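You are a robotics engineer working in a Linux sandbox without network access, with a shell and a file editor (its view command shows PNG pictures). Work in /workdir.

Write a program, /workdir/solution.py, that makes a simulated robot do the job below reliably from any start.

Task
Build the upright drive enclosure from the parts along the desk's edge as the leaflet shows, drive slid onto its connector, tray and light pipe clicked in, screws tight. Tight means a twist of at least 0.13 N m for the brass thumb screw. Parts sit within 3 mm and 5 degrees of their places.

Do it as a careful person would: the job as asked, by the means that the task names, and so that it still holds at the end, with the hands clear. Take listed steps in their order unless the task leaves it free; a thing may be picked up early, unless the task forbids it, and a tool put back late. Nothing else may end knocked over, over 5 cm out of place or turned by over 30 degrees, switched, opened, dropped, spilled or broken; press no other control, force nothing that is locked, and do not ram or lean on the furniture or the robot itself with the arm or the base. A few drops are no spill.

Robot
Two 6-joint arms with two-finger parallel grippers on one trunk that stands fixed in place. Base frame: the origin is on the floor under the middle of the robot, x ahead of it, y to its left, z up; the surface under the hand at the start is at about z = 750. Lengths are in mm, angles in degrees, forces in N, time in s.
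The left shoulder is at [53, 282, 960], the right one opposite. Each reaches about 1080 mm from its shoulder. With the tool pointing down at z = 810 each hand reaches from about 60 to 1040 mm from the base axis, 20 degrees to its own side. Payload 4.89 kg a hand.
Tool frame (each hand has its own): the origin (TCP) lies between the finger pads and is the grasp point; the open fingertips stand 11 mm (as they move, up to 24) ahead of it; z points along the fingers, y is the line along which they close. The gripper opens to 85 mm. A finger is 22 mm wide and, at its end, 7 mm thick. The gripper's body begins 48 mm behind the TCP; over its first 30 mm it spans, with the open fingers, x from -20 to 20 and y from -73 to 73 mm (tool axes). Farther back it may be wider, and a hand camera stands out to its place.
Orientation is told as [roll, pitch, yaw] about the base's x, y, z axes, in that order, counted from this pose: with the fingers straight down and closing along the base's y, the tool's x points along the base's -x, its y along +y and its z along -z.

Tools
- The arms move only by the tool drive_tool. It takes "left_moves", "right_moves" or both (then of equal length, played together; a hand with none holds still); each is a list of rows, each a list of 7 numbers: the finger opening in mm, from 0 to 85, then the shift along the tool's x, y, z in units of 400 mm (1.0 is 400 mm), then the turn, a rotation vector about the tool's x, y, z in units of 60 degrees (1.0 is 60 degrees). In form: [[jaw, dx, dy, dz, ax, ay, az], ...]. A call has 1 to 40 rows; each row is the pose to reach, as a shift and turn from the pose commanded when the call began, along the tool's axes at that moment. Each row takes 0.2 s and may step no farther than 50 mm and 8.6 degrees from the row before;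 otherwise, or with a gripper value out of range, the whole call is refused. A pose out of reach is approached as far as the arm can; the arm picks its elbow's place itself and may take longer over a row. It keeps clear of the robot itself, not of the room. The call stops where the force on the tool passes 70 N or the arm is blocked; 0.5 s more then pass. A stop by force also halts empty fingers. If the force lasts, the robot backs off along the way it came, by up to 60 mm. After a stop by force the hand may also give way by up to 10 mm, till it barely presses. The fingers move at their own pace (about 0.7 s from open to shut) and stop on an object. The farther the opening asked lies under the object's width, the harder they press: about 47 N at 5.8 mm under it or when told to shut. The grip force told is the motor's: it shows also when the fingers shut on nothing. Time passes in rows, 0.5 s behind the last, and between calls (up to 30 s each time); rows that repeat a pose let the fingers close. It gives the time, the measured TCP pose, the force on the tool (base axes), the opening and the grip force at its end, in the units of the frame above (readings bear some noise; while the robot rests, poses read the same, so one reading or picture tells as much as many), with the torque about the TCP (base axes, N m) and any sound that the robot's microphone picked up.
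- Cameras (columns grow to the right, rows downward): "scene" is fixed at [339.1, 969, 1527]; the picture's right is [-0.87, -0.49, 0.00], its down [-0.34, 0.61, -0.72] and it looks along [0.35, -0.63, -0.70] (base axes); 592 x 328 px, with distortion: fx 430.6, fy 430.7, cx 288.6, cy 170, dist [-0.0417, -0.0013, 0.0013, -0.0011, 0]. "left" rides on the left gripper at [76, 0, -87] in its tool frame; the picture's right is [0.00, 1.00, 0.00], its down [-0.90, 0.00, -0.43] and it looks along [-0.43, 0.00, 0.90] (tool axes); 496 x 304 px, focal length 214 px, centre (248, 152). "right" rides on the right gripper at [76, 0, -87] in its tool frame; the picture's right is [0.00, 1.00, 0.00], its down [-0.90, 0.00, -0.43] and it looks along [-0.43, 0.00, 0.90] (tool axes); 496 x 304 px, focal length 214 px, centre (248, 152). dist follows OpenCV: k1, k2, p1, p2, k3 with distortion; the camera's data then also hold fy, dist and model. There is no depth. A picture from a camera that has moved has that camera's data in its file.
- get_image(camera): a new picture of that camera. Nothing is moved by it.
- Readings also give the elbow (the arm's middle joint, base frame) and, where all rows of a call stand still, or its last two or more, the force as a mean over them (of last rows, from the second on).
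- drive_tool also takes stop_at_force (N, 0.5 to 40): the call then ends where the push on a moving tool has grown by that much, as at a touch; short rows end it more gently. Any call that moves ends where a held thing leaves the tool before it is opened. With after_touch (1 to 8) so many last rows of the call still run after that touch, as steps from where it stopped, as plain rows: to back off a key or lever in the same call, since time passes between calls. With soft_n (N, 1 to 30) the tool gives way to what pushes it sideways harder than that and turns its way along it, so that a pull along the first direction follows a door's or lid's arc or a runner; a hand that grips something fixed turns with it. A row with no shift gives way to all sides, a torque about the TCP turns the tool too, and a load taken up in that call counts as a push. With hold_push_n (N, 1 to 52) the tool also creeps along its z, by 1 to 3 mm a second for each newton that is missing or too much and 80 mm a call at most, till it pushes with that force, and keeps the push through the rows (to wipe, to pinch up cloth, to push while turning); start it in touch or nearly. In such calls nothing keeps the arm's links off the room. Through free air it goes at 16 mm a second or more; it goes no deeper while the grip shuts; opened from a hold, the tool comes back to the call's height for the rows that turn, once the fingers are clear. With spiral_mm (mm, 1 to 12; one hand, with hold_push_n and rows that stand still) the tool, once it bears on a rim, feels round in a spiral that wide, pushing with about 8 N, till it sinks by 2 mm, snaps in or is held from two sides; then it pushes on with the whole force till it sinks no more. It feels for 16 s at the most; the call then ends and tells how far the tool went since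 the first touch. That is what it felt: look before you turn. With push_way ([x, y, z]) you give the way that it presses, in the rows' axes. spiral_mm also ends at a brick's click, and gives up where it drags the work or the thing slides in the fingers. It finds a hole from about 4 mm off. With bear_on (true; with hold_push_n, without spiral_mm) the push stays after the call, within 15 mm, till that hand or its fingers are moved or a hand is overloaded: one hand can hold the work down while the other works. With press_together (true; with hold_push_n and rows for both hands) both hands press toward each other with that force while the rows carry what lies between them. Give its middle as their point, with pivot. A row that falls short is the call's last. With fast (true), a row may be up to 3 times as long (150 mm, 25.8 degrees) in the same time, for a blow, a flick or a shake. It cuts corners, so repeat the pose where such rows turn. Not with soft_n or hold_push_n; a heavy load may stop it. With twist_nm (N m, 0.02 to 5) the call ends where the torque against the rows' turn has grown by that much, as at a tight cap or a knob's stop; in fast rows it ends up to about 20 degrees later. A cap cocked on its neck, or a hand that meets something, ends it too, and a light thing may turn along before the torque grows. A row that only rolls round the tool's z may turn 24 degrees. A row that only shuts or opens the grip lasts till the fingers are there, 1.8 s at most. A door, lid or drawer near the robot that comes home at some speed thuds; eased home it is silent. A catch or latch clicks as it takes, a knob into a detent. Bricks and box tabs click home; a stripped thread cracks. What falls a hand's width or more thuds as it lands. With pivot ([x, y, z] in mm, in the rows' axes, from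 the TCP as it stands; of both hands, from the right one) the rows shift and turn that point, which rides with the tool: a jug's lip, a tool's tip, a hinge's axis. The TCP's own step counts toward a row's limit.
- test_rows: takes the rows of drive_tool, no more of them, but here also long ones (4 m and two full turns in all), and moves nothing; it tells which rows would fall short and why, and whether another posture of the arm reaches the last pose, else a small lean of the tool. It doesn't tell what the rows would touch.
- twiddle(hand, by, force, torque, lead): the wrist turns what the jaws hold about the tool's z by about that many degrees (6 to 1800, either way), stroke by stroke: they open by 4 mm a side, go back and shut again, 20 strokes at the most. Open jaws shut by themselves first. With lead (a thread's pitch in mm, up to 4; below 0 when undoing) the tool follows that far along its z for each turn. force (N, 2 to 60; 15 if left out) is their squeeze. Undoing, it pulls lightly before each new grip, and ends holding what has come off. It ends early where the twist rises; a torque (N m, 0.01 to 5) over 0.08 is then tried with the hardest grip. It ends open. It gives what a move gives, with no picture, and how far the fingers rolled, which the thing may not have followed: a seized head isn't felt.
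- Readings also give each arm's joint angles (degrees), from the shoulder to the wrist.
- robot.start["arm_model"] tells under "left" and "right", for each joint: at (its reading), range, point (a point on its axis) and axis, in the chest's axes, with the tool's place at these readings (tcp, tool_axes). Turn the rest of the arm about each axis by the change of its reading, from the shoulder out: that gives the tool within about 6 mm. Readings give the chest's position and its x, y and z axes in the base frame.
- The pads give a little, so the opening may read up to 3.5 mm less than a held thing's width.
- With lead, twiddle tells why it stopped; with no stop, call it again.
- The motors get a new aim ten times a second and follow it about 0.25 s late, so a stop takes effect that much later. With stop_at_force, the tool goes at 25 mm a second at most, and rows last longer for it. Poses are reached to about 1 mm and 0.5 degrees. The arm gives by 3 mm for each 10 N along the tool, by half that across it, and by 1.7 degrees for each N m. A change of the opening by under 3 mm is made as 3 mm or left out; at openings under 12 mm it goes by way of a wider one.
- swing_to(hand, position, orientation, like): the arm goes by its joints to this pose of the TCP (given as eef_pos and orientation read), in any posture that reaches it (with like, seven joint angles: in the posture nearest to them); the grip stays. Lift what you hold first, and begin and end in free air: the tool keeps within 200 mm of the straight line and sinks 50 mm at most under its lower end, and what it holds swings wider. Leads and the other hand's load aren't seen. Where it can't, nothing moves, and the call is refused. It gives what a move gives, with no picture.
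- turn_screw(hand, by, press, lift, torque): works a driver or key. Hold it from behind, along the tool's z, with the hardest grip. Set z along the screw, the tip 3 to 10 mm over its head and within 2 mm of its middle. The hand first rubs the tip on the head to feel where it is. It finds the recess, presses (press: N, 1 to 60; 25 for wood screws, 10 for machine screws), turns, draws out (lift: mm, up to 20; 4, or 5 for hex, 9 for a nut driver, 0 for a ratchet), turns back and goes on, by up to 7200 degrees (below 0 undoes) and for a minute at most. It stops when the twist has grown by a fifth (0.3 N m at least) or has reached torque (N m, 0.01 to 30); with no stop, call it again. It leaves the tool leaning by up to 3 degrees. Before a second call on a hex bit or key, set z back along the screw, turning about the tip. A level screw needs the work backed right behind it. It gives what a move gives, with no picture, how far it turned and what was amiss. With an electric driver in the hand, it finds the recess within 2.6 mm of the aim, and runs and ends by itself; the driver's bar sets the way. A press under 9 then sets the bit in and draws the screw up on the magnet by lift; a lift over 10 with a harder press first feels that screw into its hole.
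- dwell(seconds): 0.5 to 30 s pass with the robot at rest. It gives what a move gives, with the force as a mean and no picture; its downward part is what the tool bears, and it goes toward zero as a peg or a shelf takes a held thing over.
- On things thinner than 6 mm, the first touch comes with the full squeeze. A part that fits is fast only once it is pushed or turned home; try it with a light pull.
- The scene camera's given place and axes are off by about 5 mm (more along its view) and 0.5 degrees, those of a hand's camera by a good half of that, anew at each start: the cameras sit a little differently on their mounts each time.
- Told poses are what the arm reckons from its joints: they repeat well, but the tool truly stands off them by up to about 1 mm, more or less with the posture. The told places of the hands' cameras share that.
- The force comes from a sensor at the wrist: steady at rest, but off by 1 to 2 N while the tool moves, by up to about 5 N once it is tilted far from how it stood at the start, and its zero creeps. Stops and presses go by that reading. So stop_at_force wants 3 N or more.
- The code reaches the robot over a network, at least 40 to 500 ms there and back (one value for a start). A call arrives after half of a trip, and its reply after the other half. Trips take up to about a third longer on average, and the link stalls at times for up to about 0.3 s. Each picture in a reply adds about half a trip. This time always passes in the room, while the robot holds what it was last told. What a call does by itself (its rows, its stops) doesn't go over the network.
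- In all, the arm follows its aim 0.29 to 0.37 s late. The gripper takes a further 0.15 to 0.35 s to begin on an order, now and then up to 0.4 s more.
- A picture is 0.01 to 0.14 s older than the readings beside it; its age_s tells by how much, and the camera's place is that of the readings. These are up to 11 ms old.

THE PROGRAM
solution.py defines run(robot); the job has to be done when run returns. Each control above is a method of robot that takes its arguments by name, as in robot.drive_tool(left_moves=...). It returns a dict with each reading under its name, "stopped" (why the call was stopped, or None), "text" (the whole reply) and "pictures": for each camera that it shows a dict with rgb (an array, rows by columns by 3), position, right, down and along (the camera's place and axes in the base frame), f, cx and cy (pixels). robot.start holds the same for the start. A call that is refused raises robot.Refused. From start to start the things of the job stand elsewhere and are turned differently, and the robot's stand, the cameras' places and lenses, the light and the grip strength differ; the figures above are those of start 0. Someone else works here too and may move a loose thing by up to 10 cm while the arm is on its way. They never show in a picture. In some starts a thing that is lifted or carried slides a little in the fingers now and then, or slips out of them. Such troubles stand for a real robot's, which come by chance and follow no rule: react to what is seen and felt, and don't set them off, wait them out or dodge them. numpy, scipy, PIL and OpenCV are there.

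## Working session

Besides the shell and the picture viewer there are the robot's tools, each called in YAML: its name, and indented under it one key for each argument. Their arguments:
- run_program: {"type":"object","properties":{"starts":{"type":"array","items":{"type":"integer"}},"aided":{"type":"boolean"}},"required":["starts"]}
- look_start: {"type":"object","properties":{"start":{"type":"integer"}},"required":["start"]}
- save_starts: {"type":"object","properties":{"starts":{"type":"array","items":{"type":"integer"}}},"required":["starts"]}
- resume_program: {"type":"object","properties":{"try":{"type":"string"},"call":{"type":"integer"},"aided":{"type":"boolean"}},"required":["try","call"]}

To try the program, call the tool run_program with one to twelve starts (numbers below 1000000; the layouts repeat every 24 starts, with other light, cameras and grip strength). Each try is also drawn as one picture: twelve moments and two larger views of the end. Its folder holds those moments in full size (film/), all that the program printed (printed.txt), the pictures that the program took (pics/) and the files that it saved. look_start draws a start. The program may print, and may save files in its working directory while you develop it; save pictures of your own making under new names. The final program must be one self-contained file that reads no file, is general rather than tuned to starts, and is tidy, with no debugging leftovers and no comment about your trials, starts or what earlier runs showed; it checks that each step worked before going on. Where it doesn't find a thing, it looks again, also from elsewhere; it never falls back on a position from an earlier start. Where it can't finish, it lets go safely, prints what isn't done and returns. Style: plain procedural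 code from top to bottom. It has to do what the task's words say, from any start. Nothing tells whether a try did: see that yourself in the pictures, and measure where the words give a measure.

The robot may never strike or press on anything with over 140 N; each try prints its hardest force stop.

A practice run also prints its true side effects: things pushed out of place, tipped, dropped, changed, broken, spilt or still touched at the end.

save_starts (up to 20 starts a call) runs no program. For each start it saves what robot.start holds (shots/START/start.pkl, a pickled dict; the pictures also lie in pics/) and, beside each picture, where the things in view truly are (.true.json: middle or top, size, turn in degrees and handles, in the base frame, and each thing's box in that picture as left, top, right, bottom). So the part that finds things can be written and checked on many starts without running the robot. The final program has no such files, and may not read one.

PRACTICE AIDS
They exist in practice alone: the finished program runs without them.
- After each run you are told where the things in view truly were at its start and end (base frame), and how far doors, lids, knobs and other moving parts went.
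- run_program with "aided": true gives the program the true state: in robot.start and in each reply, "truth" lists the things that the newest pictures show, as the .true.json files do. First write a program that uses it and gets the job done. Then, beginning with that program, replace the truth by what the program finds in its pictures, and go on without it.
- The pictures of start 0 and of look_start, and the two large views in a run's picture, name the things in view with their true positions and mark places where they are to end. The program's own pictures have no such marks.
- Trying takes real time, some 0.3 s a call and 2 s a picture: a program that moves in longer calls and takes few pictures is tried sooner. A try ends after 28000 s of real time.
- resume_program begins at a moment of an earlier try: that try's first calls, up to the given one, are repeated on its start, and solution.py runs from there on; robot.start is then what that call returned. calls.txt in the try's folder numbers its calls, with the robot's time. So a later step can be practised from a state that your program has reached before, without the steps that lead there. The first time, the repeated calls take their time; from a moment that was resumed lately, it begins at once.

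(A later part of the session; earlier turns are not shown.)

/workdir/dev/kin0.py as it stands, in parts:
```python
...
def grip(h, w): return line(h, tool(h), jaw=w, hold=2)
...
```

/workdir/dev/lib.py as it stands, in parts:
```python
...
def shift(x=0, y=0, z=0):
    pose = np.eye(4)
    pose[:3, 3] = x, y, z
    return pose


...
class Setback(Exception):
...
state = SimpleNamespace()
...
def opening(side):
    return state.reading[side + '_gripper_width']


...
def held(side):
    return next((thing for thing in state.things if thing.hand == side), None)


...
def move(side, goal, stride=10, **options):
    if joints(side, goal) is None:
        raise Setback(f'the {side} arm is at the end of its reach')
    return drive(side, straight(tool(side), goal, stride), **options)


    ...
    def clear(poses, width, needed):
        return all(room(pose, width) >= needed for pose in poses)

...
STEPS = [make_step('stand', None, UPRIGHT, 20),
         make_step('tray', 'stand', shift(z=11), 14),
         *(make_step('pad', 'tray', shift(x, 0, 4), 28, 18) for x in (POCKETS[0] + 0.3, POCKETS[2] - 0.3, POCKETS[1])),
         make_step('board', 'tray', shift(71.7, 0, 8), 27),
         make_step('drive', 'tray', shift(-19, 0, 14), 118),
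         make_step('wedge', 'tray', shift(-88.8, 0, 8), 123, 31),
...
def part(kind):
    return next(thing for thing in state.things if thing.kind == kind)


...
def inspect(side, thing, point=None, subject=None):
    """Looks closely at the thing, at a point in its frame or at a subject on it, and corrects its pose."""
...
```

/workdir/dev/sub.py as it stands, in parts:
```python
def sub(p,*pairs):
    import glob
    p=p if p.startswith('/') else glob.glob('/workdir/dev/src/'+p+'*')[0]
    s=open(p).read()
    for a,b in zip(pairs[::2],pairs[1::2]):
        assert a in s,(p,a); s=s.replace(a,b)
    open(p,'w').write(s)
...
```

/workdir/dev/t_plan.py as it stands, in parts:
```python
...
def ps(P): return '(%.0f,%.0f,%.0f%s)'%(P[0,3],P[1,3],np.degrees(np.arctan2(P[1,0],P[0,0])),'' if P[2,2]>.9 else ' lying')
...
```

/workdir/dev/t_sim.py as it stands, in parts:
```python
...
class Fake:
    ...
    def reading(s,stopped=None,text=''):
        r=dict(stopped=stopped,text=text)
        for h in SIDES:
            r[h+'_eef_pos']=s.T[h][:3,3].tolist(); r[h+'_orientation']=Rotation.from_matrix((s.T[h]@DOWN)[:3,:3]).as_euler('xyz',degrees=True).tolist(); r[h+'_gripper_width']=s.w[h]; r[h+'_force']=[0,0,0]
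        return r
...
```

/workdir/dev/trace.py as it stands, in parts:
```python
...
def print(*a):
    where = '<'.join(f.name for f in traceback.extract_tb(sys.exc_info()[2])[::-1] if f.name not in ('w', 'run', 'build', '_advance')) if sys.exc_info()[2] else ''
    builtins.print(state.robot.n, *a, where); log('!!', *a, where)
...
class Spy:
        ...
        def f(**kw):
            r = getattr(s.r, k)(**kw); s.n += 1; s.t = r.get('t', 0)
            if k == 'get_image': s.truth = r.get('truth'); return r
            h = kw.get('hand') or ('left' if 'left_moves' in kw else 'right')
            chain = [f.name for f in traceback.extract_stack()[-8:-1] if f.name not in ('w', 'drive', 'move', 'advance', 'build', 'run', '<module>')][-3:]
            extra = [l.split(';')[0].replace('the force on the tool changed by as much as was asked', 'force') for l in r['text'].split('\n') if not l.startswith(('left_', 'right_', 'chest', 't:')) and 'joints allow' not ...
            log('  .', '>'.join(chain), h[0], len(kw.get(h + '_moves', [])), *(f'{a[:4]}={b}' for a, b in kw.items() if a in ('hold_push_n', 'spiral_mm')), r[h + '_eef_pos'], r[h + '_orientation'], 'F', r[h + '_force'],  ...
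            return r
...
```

```bash
cd /workdir && cat dev/trace.py dev/t_plan.py dev/t_sim.py dev/lay.py dev/dv.py dev/build.sh dev/py dev/lg dev/sub.py; ls dev; cat dev/resume dev/stop 2>/dev/null
```

```text
# ---- dev harness
import pickle, os, sys, glob, time, traceback, builtins
np.set_printoptions(precision=1, suppress=True, linewidth=200); cv2.setNumThreads(1)
LOG = open('log.txt', 'w')
def log(*a): builtins.print(state.robot.n, *a, file=LOG, flush=True)
def print(*a):
    where = '<'.join(f.name for f in traceback.extract_tb(sys.exc_info()[2])[::-1] if f.name not in ('w', 'run', 'build', '_advance')) if sys.exc_info()[2] else ''
    builtins.print(state.robot.n, *a, where); log('!!', *a, where)
def ps(P): return '(%.1f %.1f %.1f yaw %.1f up %s)' % (*P[:3, 3], np.degrees(np.arctan2(P[1, 0], P[0, 0])), np.degrees(np.arcsin(P[2, :2].clip(-1, 1))))
TN = {'stand': 'enclosure stand', 'tray': 'upright tray', 'pad': 'damper pad', 'board': 'bridge board', 'drive': 'archive drive', 'wedge': 'locking wedge', 'rail': 'drive rail', 'sleeve': 'upright sleeve', 'screw': 'brass thumb screw', 'pipe': 'light pipe'}
def tru(thing):
    T = [t for t in state.robot.truth or [] if t['name'] == TN.get(thing.kind) and 'size' in t]
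    if not T: return ''
    t = min(T, key=lambda t: norm(t['centre'] - middle_of(thing))); return 'TRUE-mid %s yaw %d tilt %s' % (t['centre'] - middle_of(thing), t['yaw'], t['tilt'])
class Spy:
    def __init__(s, robot, n=0): s.r = robot; s.n = n; s.start = robot.start; s.Refused = robot.Refused; s.truth = None
    def __getattr__(s, k):
        def f(**kw):
            r = getattr(s.r, k)(**kw); s.n += 1; s.t = r.get('t', 0)
            if k == 'get_image': s.truth = r.get('truth'); return r
            h = kw.get('hand') or ('left' if 'left_moves' in kw else 'right')
            chain = [f.name for f in traceback.extract_stack()[-8:-1] if f.name not in ('w', 'drive', 'move', 'advance', 'build', 'run', '<module>')][-3:]
            extra = [l.split(';')[0].replace('the force on the tool changed by as much as was asked', 'force') for l in r['text'].split('\n') if not l.startswith(('left_', 'right_', 'chest', 't:')) and 'joints allow' not in l]
            log('  .', '>'.join(chain), h[0], len(kw.get(h + '_moves', [])), *(f'{a[:4]}={b}' for a, b in kw.items() if a in ('hold_push_n', 'spiral_mm')), r[h + '_eef_pos'], r[h + '_orientation'], 'F', r[h + '_force'], 'w', r[h + '_gripper_width'], *extra)
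            return r
        return f
def wrap(name, after):
    f = globals()[name]
    def w(*a, **k):
        before = a[0].pose if a and hasattr(a[0], 'pose') else None
        r = f(*a, **k); after(r, before, *a); return r
    globals()[name] = w
def _saved(v, _, side):
    v.name = f'{state.robot.n:04d}'
    pickle.dump(dict({k: x for k, x in vars(v).items() if k != 'hand'}, w=opening(side), side=side, truth=state.robot.truth, things=[dict(vars(t), step=bool(t.step)) for t in state.things]), open(f'v{v.name}.pkl', 'wb'))
wrap('look', _saved)
FITS = []
def _fit(r, _, bodies, views, frame, *a): FITS.append('%s %.2f' % (step_of(inv(frame) @ r[0] @ frame), r[1]))
wrap('fit', _fit)
_track = track
def track(thing, views):
    FITS.clear(); b = thing.pose
    try: _track(thing, views)
    finally: log(' track', thing.kind, max(f[-4:] for f in FITS), 'moved', step_of(inv(b) @ thing.pose), ps(thing.pose), tru(thing))
wrap('confirm', lambda r, b, t, *a: log(' confirm', t.kind, r, *FITS[-2 - r:]))
wrap('look_past', lambda r, b, t: log(' inhand', t.kind, *FITS[-2:], 'APPLIED' * (b is not t.pose), tru(t)))
_misfit = misfit
def misfit(t):
    r = None
    try: r = _misfit(t); return r
    finally: log(' misfit', t.kind, r, [f[-3:] for f in FITS[-14:]][6 * (t.kind == 'pad'):][:2], max(FITS[-14:], key=lambda f: f[-4:]), tru(t))
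def force(s): return np.array(state.reading[s + '_force'])
wrap('next_move', lambda r, b, step: log('MOVE', step.kind, ':', r[0].kind, ps(r[0].pose), r[1].side, 'z', r[1].pose[:3, 2], 'at', r[1].pose[:3, 3], '' if r[1].spot is None else '-> ' + ps(r[1].spot)))
wrap('choose_site', lambda r, b: log('SITE', ps(state.site)))
wrap('take_stock', lambda r, b, v: log('STOCK', state.front, *(f'{t.kind} {t.pose[:3, 3].round()}' for t in state.things if not t.step)))
_advance = advance
def advance(step):
    if step.kind == STOP_AT: raise SystemExit
    d = {k: v for k, v in vars(state).items() if k not in ('robot', 'things')}
    d['things'] = [dict(vars(t), step=t.step and [s is t.step for s in STEPS].index(True)) for t in state.things]; d['n'] = state.robot.n
    pickle.dump(d, open(f'mark_{state.robot.n}_{step.kind}.pkl', 'wb')); return _advance(step)
def begin(robot, name, n):
    d = pickle.load(open(glob.glob(f'/workdir/runs/{name}/mark_{n}_*.pkl')[0], 'rb')); state.shunned = []; vars(state).update(d); state.robot = Spy(robot, d['n']); state.robot.t = robot.start['t']
    state.things = [SimpleNamespace(**dict(t, step=None if t['step'] is None else STEPS[t['step']])) for t in d['things']]
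    if 'left_eef_pos' in robot.start: state.reading = robot.start
_run = run; ATTEMPTS = 3
STOP_AT = os.path.exists('/workdir/dev/stop') and open('/workdir/dev/stop').read().strip()
def run(robot):
    t0 = time.process_time()
    try:
        if robot.start['t'] < 1: _run(Spy(robot))
        else:
            begin(robot, *open('/workdir/dev/resume').read().split())
            for attempt in range(3):
                try:
                    if attempt: free_hands(); take_stock(overview(attempt))
                    build(); free_hands(); print('built'); break
                except (Setback, robot.Refused) as trouble: print(f'Setback: {trouble}.')
    except SystemExit: pass
    log('END cpu', round(time.process_time() - t0))
from lay import *
FR=pickle.load(open('dev/front.pkl','rb'))
def setup(s):
    state.things=things_of(s)
    for t in state.things:
        t.step=None; t.home=t.pose
        if t.kind in('pipe','screw') and abs(t.pose[2,2])<.5:
            c=carry(t.pose,SHAPES[t.kind].middle); t.pose=resting(t.kind,turn(y=90),*c[:2],np.degrees(np.arctan2(t.pose[1,2],t.pose[0,2])))
    state.front=FR[s]; state.homes={t.kind:t.pose[:2,3] for t in state.things}; state.spare=8; state.shunned=[]
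def failed(s):
    setup(s); T,state.site=pickle.load(open(f'/tmp/fail{s}.pkl','rb')); state.spare=6
    state.things=[SimpleNamespace(**dict(t,step=None if t['step'] is None else STEPS[t['step']])) for t in T]
def why(t,grips=None):
    for g in grips or GRIPS[t.kind]:
        for yaw in range(0,360,g.symmetry):
            at=t.pose@turn(z=yaw)@g.pose; P=at,at@shift(z=-APPROACH),shift(z=LIFT)@at
            if lowest(hand_bodies(at,g.width))<748 or any(joints(g.side,p,6) is None for p in P): continue
            print('  ',g.side,g.fits,at[:3,2],at[:3,0],'desk %.0f'%arm_gap(g.side,at,g.width+SLACK,[]),[(u.kind,int(r)) for u in state.things if u is not t and (r:=min(arm_gap(g.side,p,g.width+SLACK,[body(u)]) for p in P))<min(2,arm_gap(g.side,at,g.width+SLACK,[]))])
def ps(P): return '(%.0f,%.0f,%.0f%s)'%(P[0,3],P[1,3],np.degrees(np.arctan2(P[1,0],P[0,0])),'' if P[2,2]>.9 else ' lying')
if __name__=='__main__':
  ims=[]
  for s in map(int,sys.argv[2:]):
    setup(s); t0=time.time(); out=[]
    try:
        state.spare=11; choose_site(); state.spare=6; t1=time.time(); out.append('site'+ps(state.site)); ims.append(draw(state.things,str(s),FR[s],extra=envelope(state.site)))
        for step in STEPS:
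            for n in range(9):
                if step.kind=='stand' and (w:=in_the_way()): t,h=plan(w[0])
                else: t,h=plan(min(loose(step.kind),key=lambda t:norm((t.pose-seat_of(step))[:3,3])),step)
                spot=h.spot; out.append(f'{t.kind}:{h.side[0]}{h.cost:.0f}'+('' if spot is None else '->'+ps(spot)))
                if spot is None: t.pose=seat_of(step)@shift(DRIVE_TRAVEL*(t.kind=='drive')); t.step=step; break
                t.pose=spot
            else: raise Setback('loop')
    except Setback as e: out.append('!!! '+str(e)); t1=time.time(); pickle.dump(([dict(vars(t),step=t.step and [x is t.step for x in STEPS].index(True)) for t in state.things],state.site),open(f'/tmp/fail{s}.pkl','wb'))
    print(s,'%.0f+%.0fs'%(t1-t0,time.time()-t1),*out,flush=True)
  sheet(ims,f'v/{sys.argv[1]}.png')
"""kinematic dry run: perfect robot, perfect vision"""
from t_plan import *
import traceback
class Refused(Exception): pass
class Fake:
    Refused=Refused
    def __init__(s):
        s.T=dict(left=shift(702,252,987)@DOWN,right=shift(718,-355,1012)@DOWN); s.w=dict(left=85,right=85); s.calls=s.rows=s.pics=0; s.next_w=None
        s.start=s.reading(); s.start['pictures']={h:dict(f=214,cx=248,cy=152) for h in SIDES}
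    def reading(s,stopped=None,text=''):
        r=dict(stopped=stopped,text=text)
        for h in SIDES:
            r[h+'_eef_pos']=s.T[h][:3,3].tolist(); r[h+'_orientation']=Rotation.from_matrix((s.T[h]@DOWN)[:3,:3]).as_euler('xyz',degrees=True).tolist(); r[h+'_gripper_width']=s.w[h]; r[h+'_force']=[0,0,0]
        return r
    def drive_tool(s,left_moves=None,right_moves=None,**o):
        h='left' if left_moves else 'right'; rows=left_moves or right_moves; s.calls+=1; s.rows+=len(rows); T0=P=s.T[h]; stop=None
        for r in rows:
            Q=T0@nudge(np.array(r[1:])*np.repeat((400,60),3)); d=step_of(inv(P)@Q)
            if norm(d[:3])>50 or norm(d[3:])>(24 if norm(d[3:5])<.01 and norm(d[:3])<.01 else 8.6): raise Refused(f'step {d}')
            if joints(h,Q,-4) is None: print('   OUT OF REACH',h,Q[:3,3],joints(h,Q,-np.inf))
            elif abs(joints(h,Q,-4)-joints(h,P,-np.inf)).max()>25: print('   JUMP',h,joints(h,Q,-4),joints(h,P,-np.inf))
            P=Q
        s.T[h]=P; w=rows[-1][0]; s.w[h]=w if w else (s.w[h] if held(h) else s.next_w or 0)
        return s.reading('touch' if 'stop_at_force' in o and len(rows)<40 else None,'heard: snap' if 'hold_push_n' in o else '')
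    def twiddle(s,hand,**o): s.T[hand]=shift(z=-5)@s.T[hand]@turn(z=-100); s.w[hand]=29; return s.reading('torque')
def flook(side): state.lens=dict(f=214,centre=np.array([247.5,151.5])); state.robot.pics+=1; return SimpleNamespace(hand=[])
def fover(a):
    for side,st in STATIONS.items():
        for x,y,yaw,lean in st: travel(side,shift(x-15*(a%2),y+25*SIDES[side]*(a%3),1060)@turn(z=yaw)@turn(y=-lean)@DOWN,85); flook(side)
_grasp=lib.grasp
def fgrasp(hold,*a):
    state.robot.next_w=hold.width; r=_grasp(hold,*a); state.robot.next_w=None; return r
def fsink(side,level,*a): move(side,shift(z=level-height(side))@tool(side))
def fpins(t,pose,aside,depth): line_up(t,pose); move(t.hand,shift(z=-10)@tool(t.hand))
def ffeel(side,goal,stride=0):
    if held(side): goal=shift(z=9)@goal
    return move(side,goal)
lib.look=flook; lib.overview=fover; lib.track=lambda *a:None; lib.confirm=lambda *a:True; lib.look_past=lambda t:flook(t.hand); lib.grasp=fgrasp; lib.sink=fsink; lib.sink_pins=fpins; lib.feel=ffeel
lib.refined=lambda k,P,*a:(P,0.5+0.5*any(np.allclose(P,t.pose) for t in state.things))
class Stop(Exception): pass
def fprint(m):
    print('  ',m)
    if 'Setback' in m: print(''.join(traceback.format_tb(sys.exc_info()[2])[2:]).replace('/workdir/dev/lib.py','')); raise Stop
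lib.print=fprint
for s in map(int,sys.argv[1:]):
    lib.take_stock=lambda v:setup(s); r=Fake(); t0=time.time()
    try: run(r)
    except Stop: pass
    print(s,'calls',r.calls,'rows',r.rows,'pics',r.pics,'%.0fs'%(time.time()-t0),flush=True)
from dv import *
def things_of(s):
    T=[SimpleNamespace(kind=k,pose=P.copy(),hand=None,seat=None) for k,P in poses(s)]
    t=[t for t in TRUTH[s] if t['name']=='enclosure leaflet'][0]
    T.append(SimpleNamespace(kind='leaflet',pose=shift(*t['centre'][:2],750)@turn(z=t['yaw']),hand=None,seat=None)); return T
def draw(things,title='',front=None,K=0.42,extra=()):
    im=np.full((int(520*K),int(1500*K),3),40,np.uint8)
    px=lambda p:np.c_[(780-p[:,1])*K,(1060-p[:,0])*K].round().astype(np.int32)
    for x in range(600,1050,100): cv2.line(im,*map(tuple,px(np.array([[x,780],[x,-720]]))),(70,70,70),1)
    for y in range(-600,700,200): cv2.line(im,*map(tuple,px(np.array([[540,y],[1060,y]]))),(70,70,70) if y else (120,120,120),1)
    if front: cv2.line(im,*map(tuple,px(np.array([[front,780],[front,-720]]))),(0,0,255),1)
    for sh,P,k in sorted([(SHAPES[t.kind],t.pose,t.kind) for t in things],key=lambda b:carry(b[1],b[0].corners)[:,2].max()):
        for so in sh.solids:
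            h=cv2.convexHull(px(carry(P,so))); cv2.fillConvexPoly(im,h,[int(c) for c in sh.colour[::-1]*(0.6 if 'holder' in k or k=='leaflet' else 1)]); cv2.polylines(im,[h],True,(0,0,0))
        if k in ARROWS: cv2.fillConvexPoly(im,px(carry(P,ARROWS[k])),(0,0,255))
    for sh,P in extra:
        for so in sh.solids: cv2.polylines(im,[cv2.convexHull(px(carry(P,so)))],True,(255,0,255))
    cv2.putText(im,title,(3,14),0,0.5,(0,255,255),1); return im
def sheet(ims,out,cols=3):
    ims=ims+[ims[0]*0]*(-len(ims)%cols); cv2.imwrite(out,np.vstack([np.hstack([np.pad(i,((2,2),(2,2),(0,0))) for i in ims[r:r+cols]]) for r in range(0,len(ims),cols)]))
if __name__=='__main__':
    fr={s:desk_area(survey_views(s))[0][0] for s in range(24)}; pickle.dump(fr,open('dev/front.pkl','wb'))
    sheet([draw(things_of(s),str(s),fr[s]) for s in range(24)],'v/lay.png')
import os; os.environ['OPENBLAS_NUM_THREADS']='1'
import sys,pickle,glob,time; sys.path[:0]=['/workdir/dev','/workdir']
with open(f'/tmp/lib{os.getpid()}.py','w') as _f: _f.write(''.join(open(f).read() for f in sorted(glob.glob('/workdir/dev/src/*.py'))))
import shutil; shutil.move(_f.name,f'/workdir/dev/l{os.getpid()}'); os.replace(f'/workdir/dev/l{os.getpid()}','/workdir/dev/lib.py')
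import lib
from lib import *
from mont import mont
np.set_printoptions(precision=2,suppress=True,linewidth=220)
cv2.setNumThreads(1)
def rundir(s): return f'/workdir/runs/{"011" if s<12 else "012"}_start{s}'
TRUTH=pickle.load(open('/workdir/dev/truth.pkl','rb'))
def load_view(f,mount=None,reading=True):
    d=pickle.load(open(f,'rb')); (h,c),=d['pictures'].items(); r=d.get('last',{h+'_gripper_width':85}); reading=reading and 'last' in d
    T=shift(*c['position']); T[:3,:3]=Rotation.from_matrix(np.array([c['right'],c['down'],c['along']]).T).as_matrix()
    tool=T@inv(lib.CAMERA); w=r[h+'_gripper_width']
    if reading: tool[:3,3]=r[h+'_eef_pos']
    return SimpleNamespace(**vars(make_view(c['rgb'],tool,mount[h] if mount else lib.CAMERA,w,c['f'],np.array([c['cx'],c['cy']])-0.5)),told=T,w=w,side=h,name=f.split('/')[-1][:-4],last=r,truth=d.get('truth'))
def overlay(view,bodies,K=4,screens=(),pad=12,gain=1.3,size=None,centre=None):
    P=project(view,visible_edges(bodies,view,screens)[0])[0]
    if not len(P): return None
    lo=np.maximum(P.min(0)-pad,0).astype(int); hi=np.minimum(P.max(0)+pad,(496,304)).astype(int)
    if centre is not None:
        c=project(view,np.array(centre,float))[0]; lo=np.maximum(c-pad,0).astype(int); hi=np.minimum(c+pad,(496,304)).astype(int)
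        if (hi-lo).min()<5: return None
    if size: K=min(size[0]/(hi-lo)[0],size[1]/(hi-lo)[1])
    im=cv2.resize(np.clip(view.rgb[lo[1]:hi[1],lo[0]:hi[0],::-1]*float(gain),0,255).astype(np.uint8),None,fx=K,fy=K,interpolation=cv2.INTER_CUBIC)
    for p in P: cv2.circle(im,tuple(np.round(((p-lo+0.5)*K-0.5)*8).astype(int)),8,(255,0,255),-1,cv2.LINE_AA,3)
    im=im[::-1,::-1].copy(); cv2.putText(im,getattr(view,'name',''),(3,12),0,0.45,(0,255,255),1)
    return im
def ortho(view,P,u,v,K=8):
    U,V=np.meshgrid(np.arange(u[0],u[1],1/K),np.arange(v[1],v[0],-1/K))
    px,_=project(view,carry(P,np.dstack([U,V,0*U])))
    return colours_at(view.rgb.astype(np.float32),px)
def gridded(im,u,v,K=8,gain=1.5,grid=10):
    im=np.clip(im[:,:,::-1]*float(gain),0,255).astype(np.uint8).copy()
    for a in range(int(np.ceil(u[0]/grid))*grid,int(u[1]),grid):
        cv2.putText(im,str(a),(int((a-u[0])*K)-8,10),0,0.35,(0,255,255),1)
        for b in range(int(np.ceil(v[0]/grid))*grid,int(v[1]),grid):
            cv2.drawMarker(im,(int((a-u[0])*K),int((v[1]-b)*K)),(0,255,255),0,4)
            cv2.putText(im,str(b),(0,int((v[1]-b)*K)+4),0,0.35,(0,255,255),1)
    return im
def mounts(s):
    f=f'/workdir/v/mount{s}.pkl'
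    if not os.path.exists(f):
        pickle.dump({h:calibrate([load_view(g) for g in sorted(glob.glob(rundir(s)+f'/{h}?.pkl'))]) for h in SIDES},open(f,'wb'))
    return pickle.load(open(f,'rb'))
def survey_views(s):
    m=mounts(s); return [load_view(g,m) for h in SIDES for g in sorted(glob.glob(rundir(s)+f'/{h}?.pkl'))]
def run_views(run,pat='*'):
    d=glob.glob(f'/workdir/runs/{run}*')[0]; m=mounts(int(d.split('start')[1]))
    return [load_view(g,m) for p in pat.split() for g in sorted(glob.glob(f'{d}/{p}.pkl'))]
NAMES={'enclosure stand':'stand','upright tray':'tray','damper pad':'pad','bridge board':'board','archive drive':'drive','locking wedge':'wedge','drive rail':'rail','upright sleeve':'sleeve','brass thumb screw':'screw','light pipe':'pipe','rail holder':'rail holder','enclosure parts holder':'parts holder','archive drive holder':'drive holder'}
def guesses(t):
    k=NAMES[t['name']]; sh=SHAPES[k]; C=shift(*t['centre'][:2],np.mean([t['centre'][2],np.mean(t['foot_top_z'])])); y=t['yaw']; B=shift(*-sh.middle)
    if k in('board','drive'): return [C@turn(z=y-90)@B]
    if t['tilt']<30: return [C@turn(z=y)@B]
    if k in('tray','rail'): return [C@turn(z=y)@turn(x=sg*t['tilt'])@B for sg in(1,-1)]
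    return [C@turn(z=a)@turn(y=t['tilt'])@B for a in range(0,360,20)]
def fit_truth(t,V,screens=()):
    k=NAMES[t['name']]; sh=SHAPES[k]; R=[]
    for g in guesses(t):
        mo,m=fit([(sh,g)],V,shift(*carry(g,sh.middle)),(1,1,1,2,2,6 if k=='pipe' else 1),screens); R.append((m,0,mo@g,g))
    return max(R,key=lambda r:r[0])
def poses(s): return pickle.load(open('/workdir/dev/poses.pkl','rb'))[s]
def pose_of(s,k,i=0): return [P for n,P in poses(s) if n==k][i]
def refit(k,P,V,sp=(1,1,1,.3,.3,1),screens=()):
    mo,m=fit([(SHAPES[k],P)],V,shift(*carry(P,SHAPES[k].middle)),sp,screens); return mo@P,m
def profile(V,P,a,b,u,v,ru,rv,K=20):
    """cross-section: mean edge strength of the line a-b (part frame) shifted by u,v over views"""
    U,W=np.meshgrid(np.arange(*ru,1/K),np.arange(rv[1],rv[0],-1/K)); acc=0
    for view in V:
        im=0
        for t in np.linspace(0,1,25):
            pts=np.array(a)+(np.subtract(b,a))*t+U[...,None]*u+W[...,None]*v
            im=im+colours_at(16*np.sqrt(view.rgb.astype(np.float32)+10),project(view,carry(P,pts))[0])/25
        im=cv2.GaussianBlur(im,(0,0),2)
        g=np.sqrt((np.gradient(im,axis=0)**2+np.gradient(im,axis=1)**2).sum(2))*K
        acc=acc+g/(g+25)
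    return np.repeat((acc/acc.max()*255)[...,None],3,2)
def crop(view,c,r,size=400,gain=1.5):
    c=np.array(c,float); px,d=project(view,c); k=r*view.f/d
    U,W=np.meshgrid(np.linspace(k,-k,size),np.linspace(k,-k,size))
    im=np.clip(colours_at(view.rgb.astype(np.float32),np.dstack([U,W])+px)[:,:,::-1]/255,0,1)**(1/gain)*255
    im=im.astype(np.uint8).copy(); cv2.putText(im,getattr(view,'name',''),(3,12),0,0.45,(0,255,255),1); return im
def xview(run,n):
    f=sorted(glob.glob(f'/workdir/runs/{run}/v{n}*.pkl'))[0]; v=SimpleNamespace(**pickle.load(open(f,'rb'))); v.hand=hand_bodies(v.tool,v.w)[:1]
    v.things=[SimpleNamespace(**t) for t in v.things]; return v
def thing(v,k,i=0): return [t for t in v.things if t.kind==k][i]
def xviews(run,a,b): return [xview(run,f[-8:-4]) for f in sorted(glob.glob(f'/workdir/runs/{run}/v*.pkl')) if a<=int(f[-8:-4])<=b]
def sheet(ims,cols=3,size=330):
    ims=[cv2.resize(i,(size,size)) if i is not None else np.zeros((size,size,3),np.uint8) for i in ims]; ims+=[ims[0]*0]*(-len(ims)%cols)
    cv2.imwrite('/workdir/v/a.png',np.vstack([np.hstack(ims[i:i+cols]) for i in range(0,len(ims),cols)]))
#!/bin/bash
# build.sh [extra files] -> dev/lib.py (sources only) and solution.py (sources + extras)
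cd /workdir; cat dev/src/*.py > dev/lib.py; cat dev/src/*.py "$@" > solution.py
#!/bin/bash
cd /workdir; PYTHONDONTWRITEBYTECODE=1 PYTHONPATH=$PYTHONPATH:/workdir/dev exec python3 "$@"
#!/bin/bash
# lg RUN_startS from to [regex] : log lines
awk -v a=$2 -v b=$3 '$1>=a && $1<=b' /workdir/runs/$1/log.txt | grep -E "${4:-.}" | sed 's/, / /g; s/  */ /g; s/stopped in row/stop/; s/ (\(left\|right\) hand)//' | cut -c1-${W:-190}
def sub(p,*pairs):
    import glob
    p=p if p.startswith('/') else glob.glob('/workdir/dev/src/'+p+'*')[0]
    s=open(p).read()
    for a,b in zip(pairs[::2],pairs[1::2]):
        assert a in s,(p,a); s=s.replace(a,b)
    open(p,'w').write(s)
def between(f,a,b,new):
    import glob
    p=glob.glob(f'/workdir/dev/src/{f}*')[0]; s=open(p).read(); i=s.index(a); j=s.index(b,i) if b else len(s)
    open(p,'w').write(s[:i]+new+s[j:])
ba.py
base.py
build.sh
dim_tray.py
dims.py
dv.py
fit_truth.py
front.pkl
kin0.py
lay.py
lg
lib.py
ortho.py
plan_view.py
poses.pkl
py
sr.py
src
sub.py
t1.py
t2.py
t3.py
t4.py
t5.py
t_cand.py
t_find.py
t_plan.py
t_sim.py
trace.py
truth.pkl
truth.py
x.py
x1.py
x10.py
x11.py
x2.py
x3.py
x4.py
x5.py
x6.py
x7.py
x8.py
x9.py
x9b.py
x_base.py
```

```bash
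cd /workdir
python3 - <<'E'
import sys; sys.path.insert(0,'dev')
from sub import sub
sub('/workdir/dev/t_plan.py',"t.step=None; t.home=t.pose","t.step=None; t.home=t.pose; t.missed=False")
sub('/workdir/dev/t_sim.py',"return s.reading('torque')","return s.reading('rose to the torque')",
"    if held(side): goal=shift(z=9)@goal\n","    if held(side): goal=shift(z=9)@goal\n    elif opening(side)<4: goal=shift(z=0)@goal\n",
"return s.reading('touch' if 'stop_at_force' in o and len(rows)<40 else None","return s.reading('touch' if o.get('stop_at_force')==6 and len(rows)<40 else None",
"class Stop","""def fmisfit(t): inspect(t.grip.side,part(t.step.base),subject=t); return np.zeros(6)
lib.misfit=fmisfit
OUT=[]
_nm=lib.next_move
def fnm(step):
    t,h=_nm(step); OUT.append(f'{t.kind}:{h.side[0]}{h.cost:.0f}'+('' if h.spot is None else '->'+ps(h.spot))); return t,h
lib.next_move=fnm
class Stop""",
"print(s,'calls',r.calls,'rows',r.rows,'pics',r.pics,'%.0fs'%(time.time()-t0),flush=True)","print(s,'calls',r.calls,'pics',r.pics,'%.0fs'%(time.time()-t0),ps(state.site),*[o for o in OUT if '->' in o or int(o.split(':')[1][1:])>14],flush=True); OUT.clear()")
E
(dev/py dev/t_sim.py 0 1 2 3 4 5 6 7 8 9 10 11 > /tmp/a.txt 2>&1 &  dev/py dev/t_sim.py 12 13 14 15 16 17 18 19 20 21 22 23 > /tmp/b.txt 2>&1; wait); cut -c1-400 /tmp/a.txt /tmp/b.txt
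```

```text
   Setback: the screw does not come down on the desk.
  File "", line 1516, in <genexpr>
    if not any(advance(step) for _ in range(12)):
               ~~~~~~~^^^^^^
  File "", line 1497, in advance
    put_down(thing, hold.at @ inv(hold.pose))
    ~~~~~~~~^^^^^^^^^^^^^^^^^^^^^^^^^^^^^^^^^
  File "", line 1300, in put_down
    raise Setback(f'the {thing.kind} does not come down on the desk')

0 calls 31 pics 20 15s (860,-40,-90) screw:r25->(856,-272,0)
   Setback: the stand does not come down on the desk.
  File "", line 1516, in <genexpr>
    if not any(advance(step) for _ in range(12)):
               ~~~~~~~^^^^^^
  File "", line 1505, in advance
    put_down(thing, state.site)
    ~~~~~~~~^^^^^^^^^^^^^^^^^^^
  File "", line 1300, in put_down
    raise Setback(f'the {thing.kind} does not come down on the desk')

1 calls 31 pics 20 12s (836,-32,-75)
   Setback: the rail does not come down on the desk.
  File "", line 1516, in <genexpr>
    if not any(advance(step) for _ in range(12)):
               ~~~~~~~^^^^^^
  File "", line 1497, in advance
    put_down(thing, hold.at @ inv(hold.pose))
    ~~~~~~~~^^^^^^^^^^^^^^^^^^^^^^^^^^^^^^^^^
  File "", line 1300, in put_down
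    raise Setback(f'the {thing.kind} does not come down on the desk')

2 calls 32 pics 20 13s (724,52,-90) rail:r25->(788,-404,150)
   Setback: the screw does not come down on the desk.
  File "", line 1516, in <genexpr>
    if not any(advance(step) for _ in range(12)):
               ~~~~~~~^^^^^^
  File "", line 1497, in advance
    put_down(thing, hold.at @ inv(hold.pose))
    ~~~~~~~~^^^^^^^^^^^^^^^^^^^^^^^^^^^^^^^^^
  File "", line 1300, in put_down
    raise Setback(f'the {thing.kind} does not come down on the desk')

3 calls 32 pics 20 17s (816,76,-105) screw:r24->(860,-240,0)
   Setback: the stand does not come down on the desk.
  File "", line 1516, in <genexpr>
    if not any(advance(step) for _ in range(12)):
               ~~~~~~~^^^^^^
  File "", line 1505, in advance
    put_down(thing, state.site)
    ~~~~~~~~^^^^^^^^^^^^^^^^^^^
  File "", line 1300, in put_down
    raise Setback(f'the {thing.kind} does not come down on the desk')

4 calls 35 pics 20 12s (788,12,-75)
   Setback: the stand does not come down on the desk.
  File "", line 1516, in <genexpr>
    if not any(advance(step) for _ in range(12)):
               ~~~~~~~^^^^^^
  File "", line 1505, in advance
    put_down(thing, state.site)
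    ~~~~~~~~^^^^^^^^^^^^^^^^^^^
  File "", line 1300, in put_down
    raise Setback(f'the {thing.kind} does not come down on the desk')

5 calls 31 pics 20 13s (832,-160,-75)
   Setback: the sleeve does not come down on the desk.
  File "", line 1516, in <genexpr>
    if not any(advance(step) for _ in range(12)):
               ~~~~~~~^^^^^^
  File "", line 1497, in advance
    put_down(thing, hold.at @ inv(hold.pose))
    ~~~~~~~~^^^^^^^^^^^^^^^^^^^^^^^^^^^^^^^^^
  File "", line 1300, in put_down
    raise Setback(f'the {thing.kind} does not come down on the desk')

6 calls 35 pics 20 7s (852,124,-105) sleeve:l47->(708,292,90)
   Setback: the stand does not come down on the desk.
  File "", line 1516, in <genexpr>
    if not any(advance(step) for _ in range(12)):
               ~~~~~~~^^^^^^
  File "", line 1505, in advance
    put_down(thing, state.site)
    ~~~~~~~~^^^^^^^^^^^^^^^^^^^
  File "", line 1300, in put_down
    raise Setback(f'the {thing.kind} does not come down on the desk')

7 calls 34 pics 20 15s (852,28,90)
   Setback: the stand does not come down on the desk.
  File "", line 1516, in <genexpr>
    if not any(advance(step) for _ in range(12)):
               ~~~~~~~^^^^^^
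  File "", line 1505, in advance
    put_down(thing, state.site)
    ~~~~~~~~^^^^^^^^^^^^^^^^^^^
  File "", line 1300, in put_down
    raise Setback(f'the {thing.kind} does not come down on the desk')

8 calls 34 pics 20 12s (860,0,-90)
   Setback: the stand does not come down on the desk.
  File "", line 1516, in <genexpr>
    if not any(advance(step) for _ in range(12)):
               ~~~~~~~^^^^^^
  File "", line 1505, in advance
    put_down(thing, state.site)
    ~~~~~~~~^^^^^^^^^^^^^^^^^^^
  File "", line 1300, in put_down
    raise Setback(f'the {thing.kind} does not come down on the desk')

9 calls 35 pics 20 13s (784,76,-120)
   Setback: the screw does not come down on the desk.
  File "", line 1516, in <genexpr>
    if not any(advance(step) for _ in range(12)):
               ~~~~~~~^^^^^^
  File "", line 1497, in advance
    put_down(thing, hold.at @ inv(hold.pose))
    ~~~~~~~~^^^^^^^^^^^^^^^^^^^^^^^^^^^^^^^^^
  File "", line 1300, in put_down
    raise Setback(f'the {thing.kind} does not come down on the desk')

10 calls 32 pics 20 25s (820,-32,-90) screw:r26->(704,-448,0)
   Setback: the screw does not come down on the desk.
  File "", line 1516, in <genexpr>
    if not any(advance(step) for _ in range(12)):
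               ~~~~~~~^^^^^^
  File "", line 1497, in advance
    put_down(thing, hold.at @ inv(hold.pose))
    ~~~~~~~~^^^^^^^^^^^^^^^^^^^^^^^^^^^^^^^^^
  File "", line 1300, in put_down
    raise Setback(f'the {thing.kind} does not come down on the desk')

11 calls 31 pics 20 19s (724,100,90) screw:r25->(844,-300,0)
   Setback: the stand does not come down on the desk.
  File "", line 1516, in <genexpr>
    if not any(advance(step) for _ in range(12)):
               ~~~~~~~^^^^^^
  File "", line 1505, in advance
    put_down(thing, state.site)
    ~~~~~~~~^^^^^^^^^^^^^^^^^^^
  File "", line 1300, in put_down
    raise Setback(f'the {thing.kind} does not come down on the desk')

12 calls 31 pics 20 11s (816,0,105)
   Setback: the pad does not come down on the desk.
  File "", line 1516, in <genexpr>
    if not any(advance(step) for _ in range(12)):
               ~~~~~~~^^^^^^
  File "", line 1497, in advance
    put_down(thing, hold.at @ inv(hold.pose))
    ~~~~~~~~^^^^^^^^^^^^^^^^^^^^^^^^^^^^^^^^^
  File "", line 1300, in put_down
    raise Setback(f'the {thing.kind} does not come down on the desk')

13 calls 32 pics 20 15s (692,-28,-90) pad:r25->(872,-320,0)
   Setback: the stand does not come down on the desk.
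  File "", line 1516, in <genexpr>
    if not any(advance(step) for _ in range(12)):
               ~~~~~~~^^^^^^
  File "", line 1505, in advance
    put_down(thing, state.site)
    ~~~~~~~~^^^^^^^^^^^^^^^^^^^
  File "", line 1300, in put_down
    raise Setback(f'the {thing.kind} does not come down on the desk')

14 calls 31 pics 20 13s (792,-32,-90)
   Setback: the pad does not come down on the desk.
  File "", line 1516, in <genexpr>
    if not any(advance(step) for _ in range(12)):
               ~~~~~~~^^^^^^
  File "", line 1497, in advance
    put_down(thing, hold.at @ inv(hold.pose))
    ~~~~~~~~^^^^^^^^^^^^^^^^^^^^^^^^^^^^^^^^^
  File "", line 1300, in put_down
    raise Setback(f'the {thing.kind} does not come down on the desk')

15 calls 32 pics 20 15s (724,-8,90) pad:r26->(924,-304,0)
   Setback: the screw does not come down on the desk.
  File "", line 1516, in <genexpr>
    if not any(advance(step) for _ in range(12)):
               ~~~~~~~^^^^^^
  File "", line 1497, in advance
    put_down(thing, hold.at @ inv(hold.pose))
    ~~~~~~~~^^^^^^^^^^^^^^^^^^^^^^^^^^^^^^^^^
  File "", line 1300, in put_down
    raise Setback(f'the {thing.kind} does not come down on the desk')

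16 calls 31 pics 20 16s (840,-60,90) screw:r23->(732,44,0)
   Setback: the pad does not come down on the desk.
  File "", line 1516, in <genexpr>
    if not any(advance(step) for _ in range(12)):
               ~~~~~~~^^^^^^
  File "", line 1497, in advance
    put_down(thing, hold.at @ inv(hold.pose))
    ~~~~~~~~^^^^^^^^^^^^^^^^^^^^^^^^^^^^^^^^^
  File "", line 1300, in put_down
    raise Setback(f'the {thing.kind} does not come down on the desk')

17 calls 32 pics 20 14s (724,-92,90) pad:r23->(832,-268,0)
   Setback: the stand does not come down on the desk.
  File "", line 1516, in <genexpr>
    if not any(advance(step) for _ in range(12)):
               ~~~~~~~^^^^^^
  File "", line 1505, in advance
    put_down(thing, state.site)
    ~~~~~~~~^^^^^^^^^^^^^^^^^^^
  File "", line 1300, in put_down
    raise Setback(f'the {thing.kind} does not come down on the desk')

18 calls 35 pics 20 11s (820,12,-90)
   Setback: the screw does not come down on the desk.
  File "", line 1516, in <genexpr>
    if not any(advance(step) for _ in range(12)):
               ~~~~~~~^^^^^^
  File "", line 1497, in advance
    put_down(thing, hold.at @ inv(hold.pose))
    ~~~~~~~~^^^^^^^^^^^^^^^^^^^^^^^^^^^^^^^^^
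  File "", line 1300, in put_down
    raise Setback(f'the {thing.kind} does not come down on the desk')

19 calls 263 pics 100 39s (846,-55,88) screw:r29->(636,0,0)
   Setback: the stand does not come down on the desk.
  File "", line 1516, in <genexpr>
    if not any(advance(step) for _ in range(12)):
               ~~~~~~~^^^^^^
  File "", line 1505, in advance
    put_down(thing, state.site)
    ~~~~~~~~^^^^^^^^^^^^^^^^^^^
  File "", line 1300, in put_down
    raise Setback(f'the {thing.kind} does not come down on the desk')

20 calls 34 pics 20 14s (796,20,105)
   Setback: the rail does not come down on the desk.
  File "", line 1516, in <genexpr>
    if not any(advance(step) for _ in range(12)):
               ~~~~~~~^^^^^^
  File "", line 1497, in advance
    put_down(thing, hold.at @ inv(hold.pose))
    ~~~~~~~~^^^^^^^^^^^^^^^^^^^^^^^^^^^^^^^^^
  File "", line 1300, in put_down
    raise Setback(f'the {thing.kind} does not come down on the desk')

21 calls 35 pics 20 14s (720,-108,90) rail:l26->(868,200,30)
   Setback: the stand does not come down on the desk.
  File "", line 1516, in <genexpr>
    if not any(advance(step) for _ in range(12)):
               ~~~~~~~^^^^^^
  File "", line 1505, in advance
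    put_down(thing, state.site)
    ~~~~~~~~^^^^^^^^^^^^^^^^^^^
  File "", line 1300, in put_down
    raise Setback(f'the {thing.kind} does not come down on the desk')

22 calls 33 pics 20 11s (820,-32,120)
   Setback: the stand does not come down on the desk.
  File "", line 1516, in <genexpr>
    if not any(advance(step) for _ in range(12)):
               ~~~~~~~^^^^^^
  File "", line 1505, in advance
    put_down(thing, state.site)
    ~~~~~~~~^^^^^^^^^^^^^^^^^^^
  File "", line 1300, in put_down
    raise Setback(f'the {thing.kind} does not come down on the desk')

23 calls 35 pics 20 12s (820,148,-75)
```

```bash
cd /workdir && python3 - <<'E'
import sys; sys.path.insert(0,'dev')
from sub import sub
sub('/workdir/dev/t_sim.py',"    return move(side,goal)\n","    move(side,goal); return True\n",
"print(''.join(traceback.format_tb(sys.exc_info()[2])[2:]).replace('/workdir/dev/lib.py',''))","print('     ','>'.join(f.name for f in traceback.extract_tb(sys.exc_info()[2])[3:]),state.finished); pickle.dump(([dict(vars(t),step=t.step and [x is t.step for x in STEPS].index(True)) for t in state.things],state.site),open(f'/tmp/fail{s}.pkl','wb'))")
E
(dev/py dev/t_sim.py 0 1 2 3 4 5 6 7 8 9 10 11 > /tmp/a.txt 2>&1 &  dev/py dev/t_sim.py 12 13 14 15 16 17 18 19 20 21 22 23 > /tmp/b.txt 2>&1; wait); cut -c1-330 /tmp/a.txt /tmp/b.txt | head -60
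```

```text
Still running in the background as job /tmp/bash_jobs.1000/77d5181aca52 (pid 7239).
```

```bash
cd /workdir && for r in 027_start4 027_start18 027_start19 032_start0 032_start1 032_start2 032_start4 032_start18 032_start19; do echo == $r; grep -B2 -E "left the tool|thud" runs/$r/log.txt | sed 's/, / /g; s/  */ /g' | cut -c1-220; done
```

```text
== 027_start4
== 027_start18
== 027_start19
== 032_start0
208 . pick_up>grasp>set_jaws l 4 [881.7 274.2 862.6] [0.0 0.3 91.5] F [-0.8 0.0 -0.1] w 40.4
209 . pick_up l 6 [881.3 274.1 897.0] [0.3 0.2 91.5] F [-0.8 -0.5 -3.7] w 40.4
210 . put_down>travel l 7 [892.0 275.0 898.1] [-0.5 0.3 89.8] F [-0.8 -1.2 -0.1] w 26.0 stopped in row 7 (left hand): the held thing left the tool
--
473 . pick_up>grasp>set_jaws l 4 [892.0 275.5 862.7] [-0.2 0.0 89.8] F [-1.0 0.0 -0.3] w 40.4
474 . pick_up l 6 [892.1 276.3 897.9] [0.0 -0.2 89.7] F [-0.5 -0.3 -3.6] w 40.4
475 . put_down>travel l 6 [891.7 274.0 898.3] [-0.3 0.4 90.1] F [-2.3 -0.6 6.9] w 0.0 stopped in row 6 (left hand): the held thing left the tool
== 032_start1
51 . pick_up>grasp>set_jaws r 4 [902.4 -4.8 781.4] [0.0 -20.3 71.8] F [-0.6 -0.1 0.7] w 59.9
52 . pick_up r 6 [902.2 -4.2 816.3] [0.1 -20.3 71.8] F [-0.3 -0.1 -5.1] w 59.9
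53 . put_down>travel r 30 [832.2 2.2 899.4] [0.1 -20.2 14.6] F [0.2 0.1 0.4] w 17.6 stopped in row 27 (right hand): the held thing left the tool
--
98 . pick_up>grasp>feel r 8 [847.7 5.1 781.3] [0.1 -9.9 10.4] F [-0.2 0.1 1.1] w 72.5
99 . pick_up>grasp>set_jaws r 4 [847.5 5.4 781.7] [0.4 -9.6 10.3] F [-0.3 -0.8 1.3] w 59.9
100 . pick_up r 6 [847.1 5.5 798.3] [0.2 -9.7 10.3] F [0.4 -0.6 1.1] w 0.0 stopped in row 4 (right hand): the held thing left the tool
== 032_start2
57 . put_down>line_up>settle l 3 [497.4 -81.4 796.2] [-0.3 -9.8 0.3] F [0.0 -0.7 -6.0] w 60.2
58 . put_down>feel l 12 [497.3 -82.1 772.0] [-0.3 -9.8 0.3] F [0.0 -0.4 -6.5] w 60.2
59 . put_down>let_go>set_jaws l 4 [497.3 -82.1 772.0] [-0.3 -9.8 0.3] F [0.0 0.0 -0.4] w 72.0 heard: thud
== 032_start4
== 032_start18
== 032_start19
```

```bash
cut -c1-330 /tmp/a.txt /tmp/b.txt | head -60
```

```text
   The enclosure is built.
0 calls 391 pics 133 51s (860,-40,-90) screw:r25->(856,-272,0) tray:r42->(804,-512,120) sleeve:l64->(792,336,0) screw:r35->(732,0,0) pipe:r34->(732,-6,-90 lying)
   The enclosure is built.
1 calls 362 pics 125 46s (836,-32,-75) tray:r40->(828,-496,60) pad:r36->(856,-224,0) sleeve:l37->(808,324,0) rail:r15 pipe:r15
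   The enclosure is built.
2 calls 370 pics 129 44s (724,52,-90) rail:r25->(788,-404,150) tray:r49->(820,-504,180) sleeve:l38->(904,0,-90) pipe:r34->(859,-106,-120 lying)
/workdir/dev/lib.py:620: UserWarning: Gimbal lock detected. Setting third angle to zero since it is not possible to uniquely determine all angles.
  if note(state.robot.drive_tool(**{side + '_moves': rows}, **options))['stopped']:
   The enclosure is built.
3 calls 405 pics 133 57s (816,76,-105) screw:r24->(860,-240,0) tray:r38->(824,-444,120) sleeve:l38->(924,396,60) rail:r46->(799,-404,180 lying) pipe:r39->(856,-206,-90 lying)
   The enclosure is built.
4 calls 349 pics 121 44s (788,12,-75) tray:r31->(791,-391,-120 lying) tray:r39->(800,-284,90) rail:l16 pipe:r15
   The enclosure is built.
5 calls 347 pics 125 51s (832,-160,-75) tray:r33->(895,-480,-90 lying) tray:r43->(776,-600,180) screw:r30->(680,-84,0)
   Setback: there is no way to handle the tray.
      advance>fnm>next_move>plan 1
6 calls 83 pics 33 17s (852,124,-105) sleeve:l47->(708,292,90) pad:l26->(720,36,30) stand:r40->(880,44,-30)
   Setback: there is no way to handle the rail holder.
      advance>fnm>next_move>plan>plan 8
7 calls 235 pics 81 41s (852,28,90) sleeve:l37->(820,-232,120)
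   The enclosure is built.
8 calls 347 pics 117 41s (860,0,-90) tray:r37->(828,-360,60) pipe:r15
   The enclosure is built.
9 calls 367 pics 125 53s (784,76,-120) tray:r31->(787,-391,-120 lying) tray:r39->(800,-200,90) parts holder:r25->(636,-204,-90)
   The enclosure is built.
10 calls 395 pics 137 81s (820,-32,-90) screw:r26->(704,-448,0) pad:r23->(684,-60,0) tray:r33->(883,-524,-90 lying) tray:r39->(856,-316,90) sleeve:r37->(856,-316,90) screw:l31->(684,0,0) pipe:r15
   The enclosure is built.
11 calls 366 pics 125 55s (724,100,90) screw:r25->(844,-300,0) sleeve:l37->(904,-4,90) screw:r38->(896,100,0)
   The enclosure is built.
12 calls 408 pics 137 58s (816,0,105) tray:r30->(887,-428,-90 lying) tray:r40->(780,-492,60) drive:r27->(824,-404,90) pad:l32->(804,-204,60) sleeve:l45->(796,-344,90) screw:r28->(680,-92,0)
   The enclosure is built.
13 calls 354 pics 125 48s (692,-28,-90) pad:r25->(872,-320,0) rail:r25->(748,-456,0) pipe:r34->(840,-6,-90 lying)
   The enclosure is built.
14 calls 366 pics 129 52s (792,-32,-90) tray:r30->(871,-512,-90 lying) tray:r39->(784,-472,60) parts holder:r24->(688,-252,-90) pipe:r33->(680,-78,90 lying)
   The enclosure is built.
15 calls 366 pics 125 53s (724,-8,90) pad:r26->(924,-304,0) pad:r26->(792,-492,0) pipe:l36->(875,106,120 lying)
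   The enclosure is built.
16 calls 466 pics 149 69s (840,-60,90) screw:r23->(732,44,0) tray:r38->(828,-404,60) pad:l31->(896,124,30) pad:l32->(896,124,0) pad:r35->(868,-252,30) sleeve:l35->(872,192,-60) rail:l47->(732,119,-90 lying) sleeve:l35->(876,352,90) pipe:r34->(729,50,60 lying)
   The enclosure is built.
17 calls 334 pics 121 48s (724,-92,90) pad:r23->(832,-268,0) pad:r25->(816,-336,0)
   The enclosure is built.
18 calls 360 pics 121 54s (820,12,-90) screw:l23->(688,64,0) sleeve:r36->(820,-472,90)
   The enclosure is built.
19 calls 317 pics 113 49s (846,-55,88) screw:r29->(636,0,0)
   The enclosure is built.
20 calls 365 pics 121 52s (796,20,105) tray:r39->(780,-444,60) pipe:r36->(809,-178,-60 lying)
   The enclosure is built.
21 calls 351 pics 125 44s (720,-108,90) rail:l26->(868,200,30) tray:r34->(947,-536,-90 lying) tray:r42->(824,-508,180)
   The enclosure is built.
22 calls 345 pics 121 46s (820,-32,120) tray:r39->(804,-344,90) rail:r15 pipe:r33->(681,-54,-60 lying)
   The enclosure is built.
23 calls 382 pics 129 53s (820,148,-75) tray:r47->(932,100,-90) sleeve:l53->(804,308,0) screw:r28->(732,0,0) screw:r29->(732,0,0)
```

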